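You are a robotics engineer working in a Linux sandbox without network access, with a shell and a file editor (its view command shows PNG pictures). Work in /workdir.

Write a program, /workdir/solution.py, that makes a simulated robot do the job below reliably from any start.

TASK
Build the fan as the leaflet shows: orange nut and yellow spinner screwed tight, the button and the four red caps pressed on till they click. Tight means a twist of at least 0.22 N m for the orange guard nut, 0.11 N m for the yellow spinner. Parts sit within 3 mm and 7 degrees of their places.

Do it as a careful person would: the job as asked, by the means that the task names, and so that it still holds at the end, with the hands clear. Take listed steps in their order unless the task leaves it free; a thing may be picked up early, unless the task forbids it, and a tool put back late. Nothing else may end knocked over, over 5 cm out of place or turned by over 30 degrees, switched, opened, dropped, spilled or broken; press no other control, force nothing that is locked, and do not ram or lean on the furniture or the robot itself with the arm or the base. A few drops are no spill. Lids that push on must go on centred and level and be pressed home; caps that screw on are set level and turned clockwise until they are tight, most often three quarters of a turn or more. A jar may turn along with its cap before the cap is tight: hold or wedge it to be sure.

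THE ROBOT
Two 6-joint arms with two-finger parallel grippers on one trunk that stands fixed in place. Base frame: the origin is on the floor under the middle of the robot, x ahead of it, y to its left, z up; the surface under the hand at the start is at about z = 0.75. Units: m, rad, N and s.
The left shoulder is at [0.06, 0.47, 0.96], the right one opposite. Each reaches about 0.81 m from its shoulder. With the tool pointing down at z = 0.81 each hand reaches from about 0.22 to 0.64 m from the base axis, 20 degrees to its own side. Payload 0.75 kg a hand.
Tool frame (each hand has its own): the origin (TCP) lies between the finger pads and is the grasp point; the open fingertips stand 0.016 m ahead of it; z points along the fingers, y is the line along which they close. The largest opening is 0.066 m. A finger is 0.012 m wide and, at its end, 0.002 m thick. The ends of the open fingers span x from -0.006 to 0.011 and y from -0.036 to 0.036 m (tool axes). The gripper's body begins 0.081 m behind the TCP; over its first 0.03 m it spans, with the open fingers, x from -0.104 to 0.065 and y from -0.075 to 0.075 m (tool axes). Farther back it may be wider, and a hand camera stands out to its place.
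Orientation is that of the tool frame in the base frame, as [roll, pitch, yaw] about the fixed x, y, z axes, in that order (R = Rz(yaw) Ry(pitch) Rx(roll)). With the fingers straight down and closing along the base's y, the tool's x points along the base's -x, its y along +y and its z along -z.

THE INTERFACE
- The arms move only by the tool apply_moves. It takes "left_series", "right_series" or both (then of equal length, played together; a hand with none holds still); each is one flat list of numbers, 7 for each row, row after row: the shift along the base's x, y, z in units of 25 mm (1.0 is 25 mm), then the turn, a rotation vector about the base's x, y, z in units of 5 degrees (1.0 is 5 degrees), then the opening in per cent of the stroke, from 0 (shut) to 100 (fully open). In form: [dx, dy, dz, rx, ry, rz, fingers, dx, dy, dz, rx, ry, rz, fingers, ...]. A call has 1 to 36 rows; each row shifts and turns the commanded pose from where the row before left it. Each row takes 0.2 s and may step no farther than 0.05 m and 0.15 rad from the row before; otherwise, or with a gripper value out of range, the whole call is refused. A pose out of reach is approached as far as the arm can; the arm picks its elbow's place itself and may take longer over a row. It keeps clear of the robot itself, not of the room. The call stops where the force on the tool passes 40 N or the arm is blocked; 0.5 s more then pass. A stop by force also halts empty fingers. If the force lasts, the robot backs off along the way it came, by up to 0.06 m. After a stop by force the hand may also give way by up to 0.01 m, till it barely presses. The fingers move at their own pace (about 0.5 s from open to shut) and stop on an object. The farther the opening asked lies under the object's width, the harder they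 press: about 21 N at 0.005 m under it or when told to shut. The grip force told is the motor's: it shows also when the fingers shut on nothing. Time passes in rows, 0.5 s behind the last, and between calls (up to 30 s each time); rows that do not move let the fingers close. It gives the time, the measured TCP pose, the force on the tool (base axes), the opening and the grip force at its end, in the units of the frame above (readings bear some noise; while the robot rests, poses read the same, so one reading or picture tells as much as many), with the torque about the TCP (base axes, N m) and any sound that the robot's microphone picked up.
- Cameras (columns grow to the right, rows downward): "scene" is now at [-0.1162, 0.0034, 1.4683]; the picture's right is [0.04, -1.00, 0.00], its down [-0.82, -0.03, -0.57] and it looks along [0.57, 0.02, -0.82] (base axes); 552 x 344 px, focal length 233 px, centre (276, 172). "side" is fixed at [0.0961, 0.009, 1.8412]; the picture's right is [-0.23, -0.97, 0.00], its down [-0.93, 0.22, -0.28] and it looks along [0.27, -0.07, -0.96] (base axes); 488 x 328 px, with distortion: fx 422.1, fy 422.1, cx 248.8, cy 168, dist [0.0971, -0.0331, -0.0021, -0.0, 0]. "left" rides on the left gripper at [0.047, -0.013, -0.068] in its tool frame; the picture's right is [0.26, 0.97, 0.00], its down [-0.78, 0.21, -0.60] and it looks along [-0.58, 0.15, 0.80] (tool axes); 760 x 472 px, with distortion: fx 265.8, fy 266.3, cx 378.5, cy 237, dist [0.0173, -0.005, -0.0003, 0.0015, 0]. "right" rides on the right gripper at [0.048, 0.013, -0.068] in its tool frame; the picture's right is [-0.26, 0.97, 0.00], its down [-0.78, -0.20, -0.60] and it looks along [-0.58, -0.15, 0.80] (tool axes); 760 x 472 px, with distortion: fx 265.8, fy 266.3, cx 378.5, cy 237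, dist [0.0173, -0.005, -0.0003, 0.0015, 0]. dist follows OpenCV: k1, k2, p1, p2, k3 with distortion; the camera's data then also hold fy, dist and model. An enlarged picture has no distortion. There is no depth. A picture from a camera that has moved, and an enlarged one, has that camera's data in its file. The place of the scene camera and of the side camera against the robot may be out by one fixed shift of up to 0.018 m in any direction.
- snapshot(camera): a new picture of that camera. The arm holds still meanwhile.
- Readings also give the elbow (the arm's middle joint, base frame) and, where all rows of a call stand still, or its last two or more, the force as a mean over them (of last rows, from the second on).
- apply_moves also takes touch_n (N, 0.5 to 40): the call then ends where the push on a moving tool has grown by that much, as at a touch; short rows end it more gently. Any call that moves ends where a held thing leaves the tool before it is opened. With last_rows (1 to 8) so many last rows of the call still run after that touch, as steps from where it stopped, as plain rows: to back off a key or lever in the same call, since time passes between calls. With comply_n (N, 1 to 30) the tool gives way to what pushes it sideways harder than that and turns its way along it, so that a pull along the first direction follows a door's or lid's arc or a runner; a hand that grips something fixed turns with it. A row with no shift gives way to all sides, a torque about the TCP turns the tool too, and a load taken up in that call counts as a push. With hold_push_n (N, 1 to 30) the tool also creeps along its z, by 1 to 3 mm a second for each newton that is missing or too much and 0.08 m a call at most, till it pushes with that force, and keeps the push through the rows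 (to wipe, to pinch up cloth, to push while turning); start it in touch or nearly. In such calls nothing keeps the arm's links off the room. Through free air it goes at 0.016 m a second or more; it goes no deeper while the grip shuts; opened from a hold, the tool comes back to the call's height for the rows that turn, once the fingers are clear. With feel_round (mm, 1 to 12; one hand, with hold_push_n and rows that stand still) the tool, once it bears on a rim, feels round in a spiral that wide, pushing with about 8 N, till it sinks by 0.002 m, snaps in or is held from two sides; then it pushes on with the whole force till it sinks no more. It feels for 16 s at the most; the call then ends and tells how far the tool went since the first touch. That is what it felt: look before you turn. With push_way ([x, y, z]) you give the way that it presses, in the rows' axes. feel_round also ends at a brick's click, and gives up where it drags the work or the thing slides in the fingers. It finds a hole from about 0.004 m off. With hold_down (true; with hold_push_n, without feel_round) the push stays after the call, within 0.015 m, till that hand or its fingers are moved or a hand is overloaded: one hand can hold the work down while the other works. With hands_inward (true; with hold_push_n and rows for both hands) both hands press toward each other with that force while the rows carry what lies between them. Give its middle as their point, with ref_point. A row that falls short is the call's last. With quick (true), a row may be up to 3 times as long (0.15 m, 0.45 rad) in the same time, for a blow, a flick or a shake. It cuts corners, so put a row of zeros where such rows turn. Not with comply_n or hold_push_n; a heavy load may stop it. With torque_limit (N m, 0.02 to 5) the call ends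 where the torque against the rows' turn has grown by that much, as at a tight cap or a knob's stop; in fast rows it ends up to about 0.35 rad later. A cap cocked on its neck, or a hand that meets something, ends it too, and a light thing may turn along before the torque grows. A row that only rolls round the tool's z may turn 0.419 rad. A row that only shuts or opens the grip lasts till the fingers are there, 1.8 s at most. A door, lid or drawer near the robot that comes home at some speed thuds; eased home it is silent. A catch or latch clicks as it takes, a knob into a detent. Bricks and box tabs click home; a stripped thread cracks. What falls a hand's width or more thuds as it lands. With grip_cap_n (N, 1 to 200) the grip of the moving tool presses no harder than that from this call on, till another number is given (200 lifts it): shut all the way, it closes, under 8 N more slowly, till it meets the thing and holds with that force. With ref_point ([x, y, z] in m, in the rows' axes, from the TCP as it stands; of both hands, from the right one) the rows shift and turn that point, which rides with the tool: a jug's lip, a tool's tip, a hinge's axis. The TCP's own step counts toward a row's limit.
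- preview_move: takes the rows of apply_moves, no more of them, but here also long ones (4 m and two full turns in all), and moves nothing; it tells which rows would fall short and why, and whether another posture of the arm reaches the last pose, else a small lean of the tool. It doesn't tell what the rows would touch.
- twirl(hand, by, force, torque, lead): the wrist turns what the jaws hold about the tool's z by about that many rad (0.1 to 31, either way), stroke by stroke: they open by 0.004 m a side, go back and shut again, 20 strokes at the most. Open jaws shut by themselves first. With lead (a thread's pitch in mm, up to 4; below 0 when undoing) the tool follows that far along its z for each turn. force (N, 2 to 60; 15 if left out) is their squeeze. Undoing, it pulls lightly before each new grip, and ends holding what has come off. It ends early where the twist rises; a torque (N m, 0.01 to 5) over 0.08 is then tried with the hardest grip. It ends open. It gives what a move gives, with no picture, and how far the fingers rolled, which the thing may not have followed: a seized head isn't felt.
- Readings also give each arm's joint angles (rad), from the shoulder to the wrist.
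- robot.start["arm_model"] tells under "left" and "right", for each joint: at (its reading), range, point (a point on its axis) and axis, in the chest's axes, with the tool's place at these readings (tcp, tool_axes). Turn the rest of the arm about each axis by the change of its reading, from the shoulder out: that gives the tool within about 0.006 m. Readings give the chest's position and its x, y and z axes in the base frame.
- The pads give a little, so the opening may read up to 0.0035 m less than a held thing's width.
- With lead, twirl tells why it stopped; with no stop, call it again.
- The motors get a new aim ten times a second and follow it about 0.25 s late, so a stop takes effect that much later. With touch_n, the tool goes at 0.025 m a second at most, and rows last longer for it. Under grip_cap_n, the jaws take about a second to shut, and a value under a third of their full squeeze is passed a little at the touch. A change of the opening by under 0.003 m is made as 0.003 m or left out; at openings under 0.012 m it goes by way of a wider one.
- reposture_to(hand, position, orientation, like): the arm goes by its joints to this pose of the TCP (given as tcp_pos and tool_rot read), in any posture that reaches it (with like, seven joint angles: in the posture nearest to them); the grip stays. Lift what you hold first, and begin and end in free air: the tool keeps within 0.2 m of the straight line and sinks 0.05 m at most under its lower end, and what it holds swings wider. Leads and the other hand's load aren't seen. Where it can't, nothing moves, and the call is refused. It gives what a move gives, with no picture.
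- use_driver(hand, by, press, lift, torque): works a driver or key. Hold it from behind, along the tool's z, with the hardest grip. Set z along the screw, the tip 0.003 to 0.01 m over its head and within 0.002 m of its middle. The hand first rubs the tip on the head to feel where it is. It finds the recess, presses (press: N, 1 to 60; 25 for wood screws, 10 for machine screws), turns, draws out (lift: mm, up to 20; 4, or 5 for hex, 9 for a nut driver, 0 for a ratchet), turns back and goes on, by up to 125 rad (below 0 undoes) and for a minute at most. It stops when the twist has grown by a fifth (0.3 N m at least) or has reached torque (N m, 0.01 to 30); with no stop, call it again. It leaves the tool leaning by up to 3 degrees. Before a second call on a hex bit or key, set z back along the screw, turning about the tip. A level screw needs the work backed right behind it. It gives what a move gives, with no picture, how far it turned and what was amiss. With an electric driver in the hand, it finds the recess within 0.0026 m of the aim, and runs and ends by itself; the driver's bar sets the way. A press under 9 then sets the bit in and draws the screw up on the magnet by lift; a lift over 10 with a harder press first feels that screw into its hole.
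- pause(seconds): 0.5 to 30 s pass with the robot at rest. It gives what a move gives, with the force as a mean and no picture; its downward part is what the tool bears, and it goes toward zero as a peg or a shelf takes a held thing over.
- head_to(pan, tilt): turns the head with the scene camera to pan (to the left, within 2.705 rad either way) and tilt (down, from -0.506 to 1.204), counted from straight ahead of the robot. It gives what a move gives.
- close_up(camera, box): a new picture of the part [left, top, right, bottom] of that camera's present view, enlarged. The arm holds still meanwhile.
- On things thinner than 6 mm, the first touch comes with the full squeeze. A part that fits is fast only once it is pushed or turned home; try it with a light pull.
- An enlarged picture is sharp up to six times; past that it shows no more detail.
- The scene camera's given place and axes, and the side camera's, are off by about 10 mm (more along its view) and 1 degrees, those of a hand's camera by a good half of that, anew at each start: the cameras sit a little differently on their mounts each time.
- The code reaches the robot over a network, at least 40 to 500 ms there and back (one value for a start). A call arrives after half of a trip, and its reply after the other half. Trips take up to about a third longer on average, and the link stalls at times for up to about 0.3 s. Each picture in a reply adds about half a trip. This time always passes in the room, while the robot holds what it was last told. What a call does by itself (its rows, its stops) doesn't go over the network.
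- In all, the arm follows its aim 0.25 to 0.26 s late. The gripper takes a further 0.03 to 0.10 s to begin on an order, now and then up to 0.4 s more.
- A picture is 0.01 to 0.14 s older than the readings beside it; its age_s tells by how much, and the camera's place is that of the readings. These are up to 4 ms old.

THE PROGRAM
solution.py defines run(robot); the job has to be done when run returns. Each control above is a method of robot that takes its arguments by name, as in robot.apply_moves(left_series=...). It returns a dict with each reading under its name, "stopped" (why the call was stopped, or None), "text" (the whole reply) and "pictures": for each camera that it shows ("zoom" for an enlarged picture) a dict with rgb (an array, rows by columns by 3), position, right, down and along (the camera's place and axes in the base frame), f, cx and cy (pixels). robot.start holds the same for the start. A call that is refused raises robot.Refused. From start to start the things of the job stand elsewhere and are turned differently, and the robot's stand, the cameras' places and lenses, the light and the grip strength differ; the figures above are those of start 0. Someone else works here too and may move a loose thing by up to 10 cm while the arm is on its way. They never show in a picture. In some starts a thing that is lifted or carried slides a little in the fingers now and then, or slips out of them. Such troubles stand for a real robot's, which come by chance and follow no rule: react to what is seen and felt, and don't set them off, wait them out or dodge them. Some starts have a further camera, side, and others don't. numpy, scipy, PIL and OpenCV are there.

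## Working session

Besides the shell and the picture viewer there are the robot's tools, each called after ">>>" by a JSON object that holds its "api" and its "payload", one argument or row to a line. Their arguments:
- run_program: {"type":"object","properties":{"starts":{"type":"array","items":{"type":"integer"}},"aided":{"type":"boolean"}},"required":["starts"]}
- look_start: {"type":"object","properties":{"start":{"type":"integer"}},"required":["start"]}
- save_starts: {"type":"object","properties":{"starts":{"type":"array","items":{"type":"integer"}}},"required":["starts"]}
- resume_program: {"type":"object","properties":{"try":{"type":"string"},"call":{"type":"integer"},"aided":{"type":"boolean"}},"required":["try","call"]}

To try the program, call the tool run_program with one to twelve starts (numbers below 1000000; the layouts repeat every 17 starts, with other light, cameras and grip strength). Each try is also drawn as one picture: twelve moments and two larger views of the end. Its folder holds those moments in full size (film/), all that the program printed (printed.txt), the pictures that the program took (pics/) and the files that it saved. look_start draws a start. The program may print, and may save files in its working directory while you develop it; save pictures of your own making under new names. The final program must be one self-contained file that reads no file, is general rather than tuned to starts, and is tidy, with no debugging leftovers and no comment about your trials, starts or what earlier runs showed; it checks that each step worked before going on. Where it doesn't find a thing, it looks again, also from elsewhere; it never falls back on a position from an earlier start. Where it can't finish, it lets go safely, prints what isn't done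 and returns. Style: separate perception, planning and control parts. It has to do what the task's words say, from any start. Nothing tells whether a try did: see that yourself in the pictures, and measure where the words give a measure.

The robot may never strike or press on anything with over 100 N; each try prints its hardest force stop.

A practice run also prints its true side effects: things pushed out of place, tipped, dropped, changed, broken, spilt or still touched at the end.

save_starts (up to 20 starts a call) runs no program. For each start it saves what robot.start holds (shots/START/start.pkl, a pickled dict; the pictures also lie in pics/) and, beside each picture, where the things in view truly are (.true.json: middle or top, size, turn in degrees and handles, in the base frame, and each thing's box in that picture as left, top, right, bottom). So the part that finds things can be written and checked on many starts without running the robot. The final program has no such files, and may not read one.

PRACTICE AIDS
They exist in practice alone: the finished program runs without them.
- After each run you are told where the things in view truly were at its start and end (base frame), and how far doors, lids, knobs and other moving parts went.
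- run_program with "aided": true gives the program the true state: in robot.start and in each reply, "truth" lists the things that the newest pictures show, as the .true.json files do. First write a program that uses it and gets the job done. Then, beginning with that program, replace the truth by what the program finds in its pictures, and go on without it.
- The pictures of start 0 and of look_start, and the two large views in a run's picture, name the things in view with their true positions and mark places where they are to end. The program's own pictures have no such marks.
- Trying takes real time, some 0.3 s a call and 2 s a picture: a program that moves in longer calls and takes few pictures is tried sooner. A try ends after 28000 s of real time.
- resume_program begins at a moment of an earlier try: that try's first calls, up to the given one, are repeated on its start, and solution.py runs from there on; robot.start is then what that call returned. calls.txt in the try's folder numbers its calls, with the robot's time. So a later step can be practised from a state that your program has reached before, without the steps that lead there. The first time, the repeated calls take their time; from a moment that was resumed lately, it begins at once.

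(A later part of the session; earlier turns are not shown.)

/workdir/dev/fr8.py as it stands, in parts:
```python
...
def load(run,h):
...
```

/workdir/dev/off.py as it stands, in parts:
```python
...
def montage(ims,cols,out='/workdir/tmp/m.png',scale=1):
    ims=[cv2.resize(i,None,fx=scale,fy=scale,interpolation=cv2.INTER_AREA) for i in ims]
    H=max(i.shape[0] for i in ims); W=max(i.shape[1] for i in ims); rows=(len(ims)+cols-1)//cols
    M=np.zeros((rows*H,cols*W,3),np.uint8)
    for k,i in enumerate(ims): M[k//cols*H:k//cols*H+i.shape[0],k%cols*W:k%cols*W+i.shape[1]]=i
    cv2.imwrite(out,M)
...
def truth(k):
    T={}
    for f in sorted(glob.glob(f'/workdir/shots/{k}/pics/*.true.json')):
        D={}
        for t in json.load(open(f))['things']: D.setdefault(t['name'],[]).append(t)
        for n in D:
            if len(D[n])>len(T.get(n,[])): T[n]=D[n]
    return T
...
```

```bash
cd /workdir; for f in p13 p14 p15 p16 p17 s1 c1 off; do echo "#### $f"; cat dev/$f.py; done
```

```text
#### p13
def run(robot):
    link,L,R=setup(robot); R.fingers=0
    try:
        R.set_fingers(.066); R.move(up(R.tool,.07)); R.learn_aim(); go(R,pose([.3,-.3,1.0],facing(.6)))
        F=pose([.404,-.034,.757],rot_z(168*DEG)); B=F@pose([0,0,.095]); N=F@pose([0,0,.098]); t=20*DEG
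        W=pose([.37,.165,.757]); H=pick(L,PROPELLER,W,facing(yaw_from(L,W[:3,3]),t),.019,.032,.16); L.move(up(L.tool,.15)); pt=H[:3,3]
        y=yaw_from(L,F[:3,3]); S=F@pose([0,0,.156]); G=seat(S,H,y); go(L,up(G,.045),.7); L.creep(up(G,.02),pt)
        v=[shoot(L),shoot(L,S[:3,3],.12)]; H=held(L,v,PROPELLER,H,.5); pt=H[:3,3]; P=L.tool@H
        B=locate(L,v,REAR,B,others=[(PROPELLER,P),(NUT,N),(FOOT,F)],tilt=.005,shift=5*MM); S=B@pose([0,0,.061]); G=seat(S,H,y)
        N=locate(L,v,NUT,B@pose([0,0,.0031]),others=[(PROPELLER,P)],tilt=.005)
        insert(L,pt,G,S,.005,.039); shoot(L,S[:3,3],.12); print(tru(link,'left','prop','foot','rear'))
    finally: link.save()
#### p14
def run(robot):
    link,L,R=setup(robot); L.fingers=0
    try:
        L.set_fingers(.05); L.move(up(L.tool,.06)); L.learn_aim(); go(L,pose([.3,.25,1.0],facing(-.8,.3)))
        F=pose([.404,-.034,.757],rot_z(167*DEG)); B=F@pose([0,0,.095]); N=F@pose([0,0,.098]); P=F@pose([0,0,.117],rot_z(0))
        W=pose([.35,-.153,.757]); H=pick(R,SPINNER,W,facing(85*DEG,35*DEG),.008,.027,.06,gap=.014); W=pose([.43,-.22,.757]); put(R,H,W,.027,85*DEG); R.move(up(R.tool,.1))
        H=pick(R,SPINNER,W,facing(2.8),.006,.027,.06,x=.5); R.move(up(R.tool,.14)); pt=H[:3,3]
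        y=yaw_from(R,F[:3,3]); S=F@pose([0,0,.156]); G=seat(S,H,y+2.5); go(R,up(G,.028),.7); R.creep(up(G,.012),pt)
        v=[shoot(R),shoot(R,S[:3,3],.08)]; H=held(R,v[1:],SPINNER,H,.5); pt=H[:3,3]; Sp=R.tool@H
        P=locate(R,v,PROPELLER,P,others=[(SPINNER,Sp)],tilt=.005,turn=.2)
        B=locate(R,v,REAR,B,others=[(PROPELLER,P),(SPINNER,Sp),(NUT,N),(FOOT,F)],tilt=.005,shift=5*MM); S=pose(apply(P,[0,0,.039])); G=seat(S,H,y+2.5)
        insert(R,pt,G,S,.005,.011); shoot(R,S[:3,3],.08); print(R.angles,tru(link,'right','prop','foot','spinner'))
    finally: link.save()
#### p15
def run(robot):
    link,L,R=setup(robot); R.fingers=0
    try:
        R.send([np.r_[0,0,8*MM,0,0,0]]); R.set_fingers(.045); R.move(up(R.tool,.005)); R.learn_aim()
        N=pose([.404,-.0338,.906]); G=None; top=.8722+.028
        for stroke in range(10):
            if G is None or length(difference(G,R.tool)[:2])>2*MM or abs(G[2,3]-R.tool[2,3])>2.5*MM:
                N=locate(R,[shoot(R,N[:3,3],.08)],SPINNER,N,tilt=.003)
                G=pose([*N[:2,3],top+.0065+.016],rot_between(R.tool[:3,2],-UP)@R.tool[:3,:3]); R.move(up(G,.03)); R.move(up(G,.012)); R.creep(G); R.relax()
            R.set_fingers(0,grip_cap_n=5); print('grip',R.tool[:3,3]*1e3,R.tool[:2,2]/DEG); out=[]
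            for k in range(4):
                R.roll(1.3); out.append(round(tz(R),2))
                if out[-1]<-.2: break
            print('roll',len(link.log),R.tool[:3,3]*1e3,R.tool[:2,2]/DEG,out,tru(link,'right','spinner','foot','prop'))
            if out[-1]<-.2: return
            R.set_fingers(.045); R.roll(-5.2)
    finally: link.save()
#### p16
def run(robot):
    link,L,R=setup(robot); R.fingers=0
    try:
        R.set_fingers(.045); R.move(shifted(R.tool,[-.01,-.01,.05])); R.learn_aim(); go(R,pose([.35,-.3,1.0],facing(.5)))
        F=pose([.401,-.048,.756],rot_z(158*DEG)); B=F@pose([0,0,.095]); P=F@pose([0,0,.117],rot_z(1*DEG)); Sp=F@pose([0,0,.145]); t=12*DEG
        W=pose([.539,-.327,.757],rot_z(-7.3*DEG)); y=yaw_from(R,F[:3,3]); y0=yaw_from(R,W[:3,3]); d=wrap(158*DEG+7.3*DEG-(y-y0),np.pi/2); print('d',d/DEG)
        H=pick(R,FRONT,W,facing(y0-d/2,t),.046,.04,.3); R.move(shifted(R.tool,[-.04,0,.17])); pt=H[:3,3]
        S=B@pose([0,0,.0548]); G=seat(S,H,y,np.pi/2); go(R,up(G,.045),.7); R.creep(up(G,.018),pt)
        v=[shoot(R)]; H=held(R,v,FRONT,H,1); pt=H[:3,3]; Fr=R.tool@H
        B=locate(R,v,REAR,B,others=[(PROPELLER,P),(FRONT,Fr),(FOOT,F)],tilt=.005,shift=5*MM); S=B@pose([0,0,.0548]); G=seat(S,H,y,np.pi/2)
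        insert(R,pt,G,S,.005,.0128); print(difference(R.tool,G)[3:]/DEG); shoot(R); print(R.angles,tru(link,'right','guard','foot')); shoot(L,S[:3,3],.22)
    finally: link.save()
#### p17
def run(robot):
    link,L,R=setup(robot); R.fingers=0
    try:
        R.set_fingers(.06); R.move(shifted(R.tool,[-.01,-.01,.04])); R.learn_aim(); go(R,pose([.3,-.3,1.0],facing(.5)))
        F=pose([.4014,-.0485,.7555],rot_z(158*DEG)); B=F@pose([0,0,.095]); Fr=B@pose([0,0,.0421]); cloud=np.vstack([apply(Fr,FRONT.cloud),apply(F,FOOT.cloud)])
        for k,(W,t) in enumerate(((pose([.376,-.272,.757]),20),(pose([.306,-.22,.757]),12),(pose([.327,-.331,.757]),0),(pose([.387,-.426,.75]),0))):
            pin=(2,3,0,1)[k]; t*=DEG
            H=pick(R,CAP,W,facing(yaw_from(R,W[:3,3]),t),.007,.016,.05); R.move(up(R.tool,.17)); pt=H[:3,3]
            S=B@on_pin_circle(PIN_ANGLES[pin])@pose([0,0,.0548]); y0=yaw_from(R,S[:3,3])
            opts=[(room(R.chain,up(seat(S,H,y0+d),-.009),.022,cloud)-.002*abs(d),y0+d) for d in np.arange(-2,2,.1) if R.chain.reaches(up(seat(S,H,y0+d),.025))]
            r,y=max(opts); print('room',r*1e3,(y-y0)/DEG); G=seat(S,H,y); go(R,up(G,.075),.7); R.move(up(G,.025)); R.creep(up(G,.012),pt)
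            v=[shoot(R),shoot(R,S[:3,3],.06)]; H=held(R,v[1:],CAP,H,.5); pt=H[:3,3]; C=R.tool@H
            Fr2=locate(R,v,FRONT,Fr,others=[(CAP,C),(REAR,B)],tilt=.005); B2=locate(R,v,REAR,B,others=[(FRONT,Fr2),(CAP,C)],tilt=.005)
            S=B2@on_pin_circle(PIN_ANGLES[pin])@pose([0,0,.0548]); S2=Fr2@on_pin_circle(PIN_ANGLES[pin])@pose([0,0,.0127]); print('pin',S[:3,3]*1e3,S2[:3,3]*1e3); G=seat(S,H,y)
            insert(R,pt,G,S,.005,.0088)
            for j in range(12):
                r=R.send([np.r_[0,0,-5*MM,0,0,0]]); print('  push',miss(R,pt,S),R.reading('ft_force'),extra(r)[-40:] if 'heard' in r['text'] else '')
                if 'heard' in r['text']: break
            R.send([np.r_[0,0,10*MM,0,0,0]]*((j+4)//2)); held(R,[shoot(R,S[:3,3],.06)],CAP,H); R.set_fingers(.024); R.move(up(G,.08)); print(tru(link,'right','foot'))
    finally: link.save()
#### s1


import pickle
class DLink(Link):
    def __init__(s,robot): super().__init__(robot); s.log=[]
    def call(s,name,**k):
        r=super().call(name,**k); s.log.append((name,k,r)); return r
    def save(s): pickle.dump((s.robot.start,s.log),open('log.pkl','wb'))
def pull(ch,T):
    while ch.spare(T)<.015: T=shifted(T,-.01*level(heading(T[:3,3]-ch.shoulder)))
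    return T
def run(robot):
    link=DLink(robot)
    try:
        arms=[Arm(link,h) for h in ('left','right')]
        for a,s in zip(arms,(1,-1)):
            a.learn_aim(); a.fingers=.066
            a.follow(a.arc(a.angles,pose([.27,s*.33,1.05],facing(-s*.2)),1))
        T={}
        for a,s in zip(arms,(1,-1)):
            r=link.call('snapshot',camera=a.side); tr=r['truth']
            for t in (tr['things'] if isinstance(tr,dict) else tr): T[t['name']]=np.array(t['centre'])
        link.call('snapshot',camera='scene')
        for a,s,n in zip(arms,(1,-1),('rear guard','front guard')):
            def look(P):
                P=pull(a.chain,P)
                if not a.chain.reaches(P): print('skip',a.side,a.chain.solve(P).round(2)); return
                a.follow(a.arc(a.angles,P,1)); link.call('snapshot',camera=a.side)
            y0=T['fan parts board'][1]
            look(pose([.27,y0+s*.3,1.0],facing(0)))
            look(pose([.27,y0+s*.08,1.0],facing(0)))
            a.set_fingers(.03); link.call('close_up',camera=a.side,box=[250,160,510,322]); a.set_fingers(.066); link.call('close_up',camera=a.side,box=[200,130,560,354])
            for name,views in (('fan foot with motor',((0,0,.12,.99),(1.3,0,.12,.99),(-1.3,0,.12,.99),(0,.5,.14,.98))),
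                               (n,((0,.4,.18,.92),(1.3,0,.1,.92),(2.5,0,.1,.92),(0,-.35,.03,.96),(-1.3,0,.1,.92),(-2.5,0,.1,.92)))):
                c=T[name]; y=heading(c-a.chain.shoulder)
                for d,t,b,z in views: look(pose([*(c-b*level(y+d))[:2],z],facing(y+d,t)))
            a.follow(a.arc(a.angles,pose([.27,s*.33,1.05],facing(-s*.2)),1))
    finally: link.save()
#### c1
exec(open('/workdir/dev/off.py').read())
NAMES={FOOT:'fan foot with motor',REAR:'rear guard',FRONT:'front guard',PROPELLER:'blue propeller'}
class P:
    def __init__(s,kind,place): s.kind,s.place=kind,place
def readpose(r,h): return pose(r[h+'_tcp_pos'],Rotation.from_euler('xyz',r[h+'_tool_rot']).as_matrix())
def collect(k,verbose=False):
    st,log=pickle.load(open(f'runs/048_start{k}/log.pkl','rb'))
    p=[r['pictures']['scene'] for n,kw,r in log if kw.get('camera')=='scene'][0]
    v=View(p); L={'scene':Lens(v.told)}
    for h in ('left','right'): L[h]=Lens(inverse(readpose(st,h))@View(st['pictures'][h]).told,Chain(st,h))
    L['scene'].gains=MAT_COLOUR/np.median(mat_colours(L['scene'].shot([v]),WORK_PLACE,(.08,.25)),0); s=L['scene'].shot([View(p,L['scene'].gains)]); B=find_board(s)
    parts=[]; S=[]
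    for kind in (FOOT,PROPELLER,REAR,FRONT):
        f=[W for sc,W in search(s,kind,B[:3,3],BOARD_HALF+[.05,.1]) if all(length(W[:2,3]-q.place[:2,3])>.1 for q in parts)]
        parts.append(P(kind,f[0]))
    pics=[]; last=st
    for n,kw,r in log:
        if n in('snapshot','close_up'):
            if kw['camera']!='scene': pics.append((kw['camera'],n,list(r['pictures'].values())[0],last[kw['camera']+'_opening']))
        else: last=r
    for h in ('left','right'):
        mine=[x for x in pics if x[0]==h][1:]; lens=L[h]; mine=mine[4:]+mine[:4]
        lens.gains=MAT_COLOUR/np.median(mat_colours(lens.shot([View(mine[0][2])],.066),B[:3,3],BOARD_HALF-.04),0)
        for i,(_,n,p,o) in enumerate(mine):
            v=View(p,lens.gains); s=lens.shot([v],o); out=f'{h} {i}'
            g=inverse(lens.mount); f=fit_shape([v],finger_mesh(o),g,spread(8*MM,1*DEG),(),12*MM if i==0 else 3*MM); out+=' fing %.2f/%d'%(f.share,f.count)
            if f.share>.3: S.append(Sighting(lens,v,f)); S[-1].tag=(h,i)
            if n=='snapshot':
                for part in parts:
                    c=apply(inverse(s.camera),part.place[:3,3])
                    if c[2]<.05 or not v.inside(v.project(c),20) or length(c)>.5: continue
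                    first=not any(x.part and x.lens is lens for x in S)
                    if i<2:
                        fo=search(s,part.kind,np.r_[part.place[:2,3],BOARD_TOP],(.08,.08),heading(part.place[:3,0])+np.arange(-2,3)*.08)
                        if not fo: continue
                        g=fo[0][1]; out+=' (%.2f)'%fo[0][0]
                    else: g=part.place
                    f=measure(s,part.kind,g,[q for q in parts if q is not part],20*MM,5*DEG,5*DEG,10*MM if i<4 else 5*MM)
                    out+=f' | {part.kind.name} {f.share:.2f}/{f.count}'
                    if f.share>.4 and f.count>50: S.append(Sighting(lens,v,f.moved(inverse(s.camera)),part)); S[-1].tag=(h,i)
            calibrate(list(L.values()),S)
            if verbose: print(out,np.round(lens.errors[:3]*1e3,1),np.round(lens.errors[3:]/DEG,1))
    return L,parts,S
if __name__=='__main__':
    for k in map(int,sys.argv[1:]):
        t=time.time(); L,parts,S=collect(k,len(sys.argv)==2); T=truth(k+17); T.update(truth(k)); print(k,'%.0fs'%(time.time()-t))
        for q in parts:
            t=T[NAMES[q.kind]][0]; c=shaft(t)[0] if q.kind is FOOT else t['centre']; print('   ',q.kind.name,np.round((q.place[:3,3]-[*c[:2],.757])*1e3,1),np.round(q.place[:2,2]/DEG,1),end='')
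        print()
        for h in ('left','right'): print('   ',h,np.round(L[h].errors[:3]*1e3,1),np.round(L[h].errors[3:]/DEG,2))
        for s in S: s.view.rgb=None
        pickle.dump((L,[(list(NAMES).index(q.kind),q.place) for q in parts],[(s.lens,s.view,s.fit,parts.index(s.part) if s.part else None,s.tag) for s in S]),open(f'tmp/cal{k}.pkl','wb'))
#### off
import sys,pickle,glob,json,os,time
for f in sorted(glob.glob('/workdir/src/[a-z]_*.py')):
    exec(compile(open(f).read(),f,'exec'))
np.set_printoptions(precision=3,suppress=True,linewidth=200)
def draw(view,items,scale=1):
    im=np.clip(view.rgb,0,255).astype(np.uint8)[:,:,::-1].copy()
    im=cv2.resize(im,None,fx=scale,fy=scale,interpolation=cv2.INTER_CUBIC)
    for px,col in items:
        for p in px:
            if np.abs(p).max()<5000: cv2.circle(im,tuple(np.round(((p+.5)*scale-.5)*16).astype(int).tolist()),14,col,-1,cv2.LINE_AA,4)
    return im
def montage(ims,cols,out='/workdir/tmp/m.png',scale=1):
    ims=[cv2.resize(i,None,fx=scale,fy=scale,interpolation=cv2.INTER_AREA) for i in ims]
    H=max(i.shape[0] for i in ims); W=max(i.shape[1] for i in ims); rows=(len(ims)+cols-1)//cols
    M=np.zeros((rows*H,cols*W,3),np.uint8)
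    for k,i in enumerate(ims): M[k//cols*H:k//cols*H+i.shape[0],k%cols*W:k%cols*W+i.shape[1]]=i
    cv2.imwrite(out,M)
def load_views(run,gains):
    st,log=pickle.load(open(run+'/log.pkl','rb')); out=[]; last=st; 
    for n,k,r in log:
        if n=='snapshot': out.append(dict(cam=k['camera'],read=last,views=[View(r['pictures'][k['camera']],gains[k['camera']])]))
        elif n=='close_up' and out: out[-1]['views'].append(View(r['pictures']['zoom'],gains[k['camera']]))
        else: last=r
    return st,out
def mat_gains(st,B):
    G={}
    for c in ('left','right','scene'):
        v=View(st['pictures'][c]); g=np.mgrid[-.13:.13:30j,-.37:.37:70j].reshape(2,-1).T
        px=v.project(apply(inverse(v.told),np.c_[g+B[:2],np.full(len(g),.757)])); px=px[v.inside(px)]
        col=v.colours(px[None])[0]; col=col[col.mean(1)>55]; G[c]=MAT_COLOUR/np.median(col,0)
    return G

def truth(k):
    T={}
    for f in sorted(glob.glob(f'/workdir/shots/{k}/pics/*.true.json')):
        D={}
        for t in json.load(open(f))['things']: D.setdefault(t['name'],[]).append(t)
        for n in D:
            if len(D[n])>len(T.get(n,[])): T[n]=D[n]
    return T
def shaft(t):
    a=(t['yaw']-90)*DEG; return np.array(t['centre'])-level(a)*0.0293,a
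```

View /workdir/start0/pics/000_scene.png

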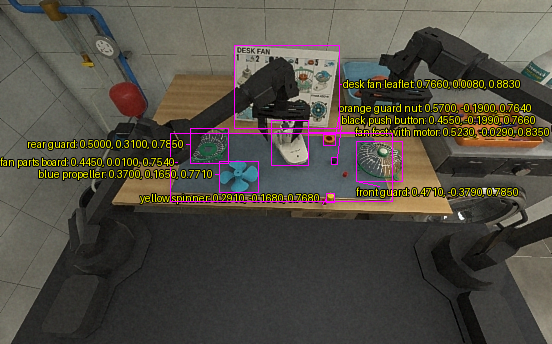

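```bash
cd /workdir; cat > /tmp/l.py <<'E'
exec(open('/workdir/dev/off.py').read())
import pickle
for k in range(17):
    T={}
    for j in (k+34,k+17,k):
        for n,v in truth(j).items():
            if len(v)>=len(T.get(n,[])): T[n]=v
    s=''
    for n in ('fan parts board','fan foot with motor','rear guard','front guard','blue propeller'):
        t=T[n][0]; s+=' %s(%.0f,%.0f,%.0f)'%(n[:5],t['centre'][0]*1e3,t['centre'][1]*1e3,t['yaw'] or 0)
    for n in T:
        if any(w in n for w in ('nut','spinner','button','cap')):
            for t in T[n]: s+=' %s(%.0f,%.0f,%.0f)'%(n.split()[-1][:3] if 'cap' not in n else 'c',*(np.array(t['centre'])*1e3))
    print(k,s)
print(list(T))
st=pickle.load(open('shots/3/start.pkl','rb')); print(st.keys()); print(T['leaflet'] if 'leaflet' in T else '')
E
python3 /tmp/l.py
```

```text
0  fan p(445,10,-90) fan f(523,-29,-69) rear (500,310,-90) front(471,-379,-17) blue (370,165,-90) but(455,-199,766) nut(570,-190,764) spi(291,-168,768) c(275,-148,758) c(311,-371,766) c(390,-234,766) c(314,-290,766)
1  fan p(495,160,-90) fan f(570,133,93) rear (550,460,-90) front(550,-140,-90) blue (420,315,-90) but(343,200,766) nut(585,18,764) spi(343,-160,768) c(319,-48,758) c(474,-284,759) c(378,-98,766) c(418,-171,766)
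2  fan p(495,160,-90) fan f(506,161,-90) rear (550,460,-90) front(573,-183,72) blue (420,315,-90) but(328,-122,762) nut(554,-15,764) spi(451,-19,768) c(368,51,766) c(354,-255,759) c(422,-144,766) c(428,-237,766)
3  fan p(494,63,-90) fan f(504,65,-90) rear (548,363,-90) front(572,-278,94) blue (418,218,-90) but(355,96,766) nut(626,-86,764) spi(375,-58,768) c(329,-350,759) c(355,-191,766) c(441,-319,766) c(398,-313,766)
4  fan p(445,110,-90) fan f(537,87,96) rear (496,500,-175) front(510,-210,144) blue (370,265,-90) but(282,-82,763) nut(543,-30,764) spi(306,34,768) c(359,158,766) c(306,-304,758) c(324,-145,766) c(350,-323,759)
5  fan p(545,60,-90) fan f(530,45,-88) rear (600,360,-90) front(600,-240,-90) blue (470,215,-90) but(412,-86,766) nut(670,-108,764) spi(572,-115,768) c(396,-299,766) c(439,-306,766) c(486,-261,766) c(474,-204,766)
6  fan p(445,-40,-90) fan f(456,-39,-90) rear (544,177,1) front(473,-449,-76) blue (370,115,-90) but(296,-74,766) nut(515,-185,764) spi(300,-120,768) c(302,-230,766) c(424,-306,766) c(306,-434,766) c(315,-476,759)
7  fan p(495,110,-90) fan f(486,95,82) rear (550,410,-90) front(621,-241,-127) blue (420,265,-90) but(466,-29,766) nut(586,-41,764) spi(378,-93,768) c(346,-211,766) c(376,-310,758) c(470,-122,766) c(437,-265,766)
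8  fan p(545,10,-90) fan f(556,11,-90) rear (599,362,86) front(636,-346,18) blue (470,165,-90) but(497,-133,766) nut(615,-135,764) spi(431,-159,768) c(563,-173,766) c(409,-264,766) c(401,-230,766) c(464,-384,766)
9  fan p(445,-40,-90) fan f(456,-39,-90) rear (500,260,-90) front(564,-386,29) blue (370,115,-90) but(292,-6,766) nut(586,-182,764) spi(294,-114,768) c(295,-411,766) c(380,-399,766) c(395,-482,759) c(339,-426,766)
10  fan p(495,110,-90) fan f(506,111,-90) rear (550,410,-90) front(609,-223,-73) blue (373,340,178) but(343,67,766) nut(595,-46,764) spi(342,-88,768) c(443,-89,766) c(366,-184,766) c(418,-182,766) c(410,-282,766)
11  fan p(445,10,-90) fan f(527,18,179) rear (500,310,-90) front(554,-361,114) blue (370,165,-90) but(281,-171,763) nut(517,-181,764) spi(292,-13,768) c(377,-54,766) c(305,-223,766) c(395,-236,766) c(301,-316,766)
12  fan p(445,160,-90) fan f(537,164,-90) rear (500,460,-90) front(548,-225,32) blue (370,315,-90) but(298,-19,766) nut(544,-9,764) spi(358,2,768) c(340,91,766) c(302,-165,766) c(322,-228,766) c(369,-103,766)
13  fan p(445,160,-90) fan f(455,161,-90) rear (500,460,-90) front(520,-147,100) blue (370,315,-90) but(301,-46,766) nut(558,9,764) spi(298,194,768) c(431,-13,766) c(379,-75,766) c(365,-186,766) c(333,-271,759)
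14  fan p(445,110,-90) fan f(456,111,-90) rear (498,490,-170) front(534,-271,-152) blue (453,288,-164) but(417,-74,766) nut(582,-105,764) spi(353,-67,768) c(299,-149,766) c(477,-120,766) c(512,-111,766) c(329,-263,766)
15  fan p(445,60,-90) fan f(456,61,-90) rear (500,405,176) front(530,-258,14) blue (370,215,-90) but(295,-254,766) nut(569,-93,764) spi(359,-57,768) c(292,78,766) c(336,-349,759) c(377,-197,766) c(376,-281,766)
16  fan p(445,10,-90) fan f(456,11,-90) rear (500,310,-90) front(539,-327,-7) blue (370,165,-90) but(328,-14,766) nut(607,-137,763) spi(350,-153,768) c(313,28,766) c(387,-426,759) c(376,-272,766) c(306,-220,766)
['fan foot with motor', 'rear guard', 'blue propeller', 'front guard', 'black push button', 'orange guard nut', 'yellow spinner', 'red guard cap', 'fan parts board', 'clothes peg jaw', 'clothes peg', 'desk fan leaflet']
dict_keys(['stopped', 'text', 'time_s', 'left_tcp_pos', 'left_tool_rot', 'left_ft_force', 'left_torque', 'left_opening', 'left_finger_force', 'left_joint angles', 'left_elbow', 'right_tcp_pos', 'right_tool_rot', 'right_ft_force', 'right_torque', 'right_opening', 'right_finger_force', 'right_joint angles', 'right_elbow', 'chest position', 'chest axes', 'head pan, tilt', 'pictures', 'arm_model'])
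```

```bash
cd /workdir; grep -h -i "heard" runs/*/printed.txt | cut -c1-260 | sort | uniq | tail -8; cat > /tmp/l.py <<'E'
exec(open('/workdir/dev/off.py').read())
import pickle
for f in sorted(glob.glob('runs/04[4-7]*/log.pkl'))[-2:]:
    st,log=pickle.load(open(f,'rb'))
    for n,k,r in log:
        if 'heard' in r['text']: print(f,[x for x in r if 'left' not in x and 'right' not in x], repr(r.get('heard'))); break
    print([ (k['box'],r['pictures']['zoom']['rgb'].shape) for n,k,r in log if n=='close_up'][:3])
for k in range(17):
    T={}
    for j in (k+34,k+17,k):
        for n,v in truth(j).items():
            if len(v)>=len(T.get(n,[])): T[n]=v
    b=np.array(T['fan parts board'][0]['centre'])
    print(k,[(n,np.round((np.array(t['centre'])-[*b[:2],0])*1e3).astype(int).tolist(),np.round(np.array(t['size'])*1e3).astype(int).tolist()) for n in T for t in T[n][:1] if not any(w in n for w in ('guard','spinner','button','propel','foot','board','peg'))])
ims=[cv2.resize(cv2.imread(f'shots/{k}/pics/000_scene.png')[40:260,80:552],None,fx=1.6,fy=1.6) for k in (6,9,4,5)]
montage(ims,2)
E
python3 /tmp/l.py; ls shots/6/pics
```

```text
push10 67 [386.1  12.9 796.8] o21 g33 [2.3, 5.3, 14.5] [-0.27, 0.09, -0.08] heard: snap
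[([0, 0, 756, 470], (473, 760, 3)), ([0, 0, 756, 470], (473, 760, 3)), ([180, 110, 580, 360], (473, 760, 3))]
runs/047_start16/log.pkl ['stopped', 'text', 'time_s', 'chest position', 'chest axes', 'head pan, tilt', 'heard', 'stops so far', 'truth', 'pictures'] 'snap'
[([295, 125, 472, 235], (473, 760, 3)), ([261, 132, 494, 277], (473, 760, 3)), ([248, 88, 495, 241], (473, 760, 3))]
0 [('desk fan leaflet', [321, -2, 883], [420, 193, 265])]
1 []
2 [('desk fan leaflet', [303, 16, 883], [420, 193, 265])]
3 []
4 []
5 []
6 [('desk fan leaflet', [321, -19, 883], [420, 193, 265])]
7 []
8 []
9 [('desk fan leaflet', [319, 44, 883], [420, 193, 265])]
10 []
11 []
12 []
13 [('desk fan leaflet', [299, -9, 883], [420, 193, 265])]
14 []
15 [('desk fan leaflet', [328, 51, 883], [420, 193, 265])]
16 [('desk fan leaflet', [308, -35, 883], [420, 193, 265])]
000_left.json
000_left.png
000_left.true.json
000_right.json
000_right.png
000_right.true.json
000_scene.json
000_scene.png
000_scene.true.json
000_side.json
000_side.png
000_side.true.json
```

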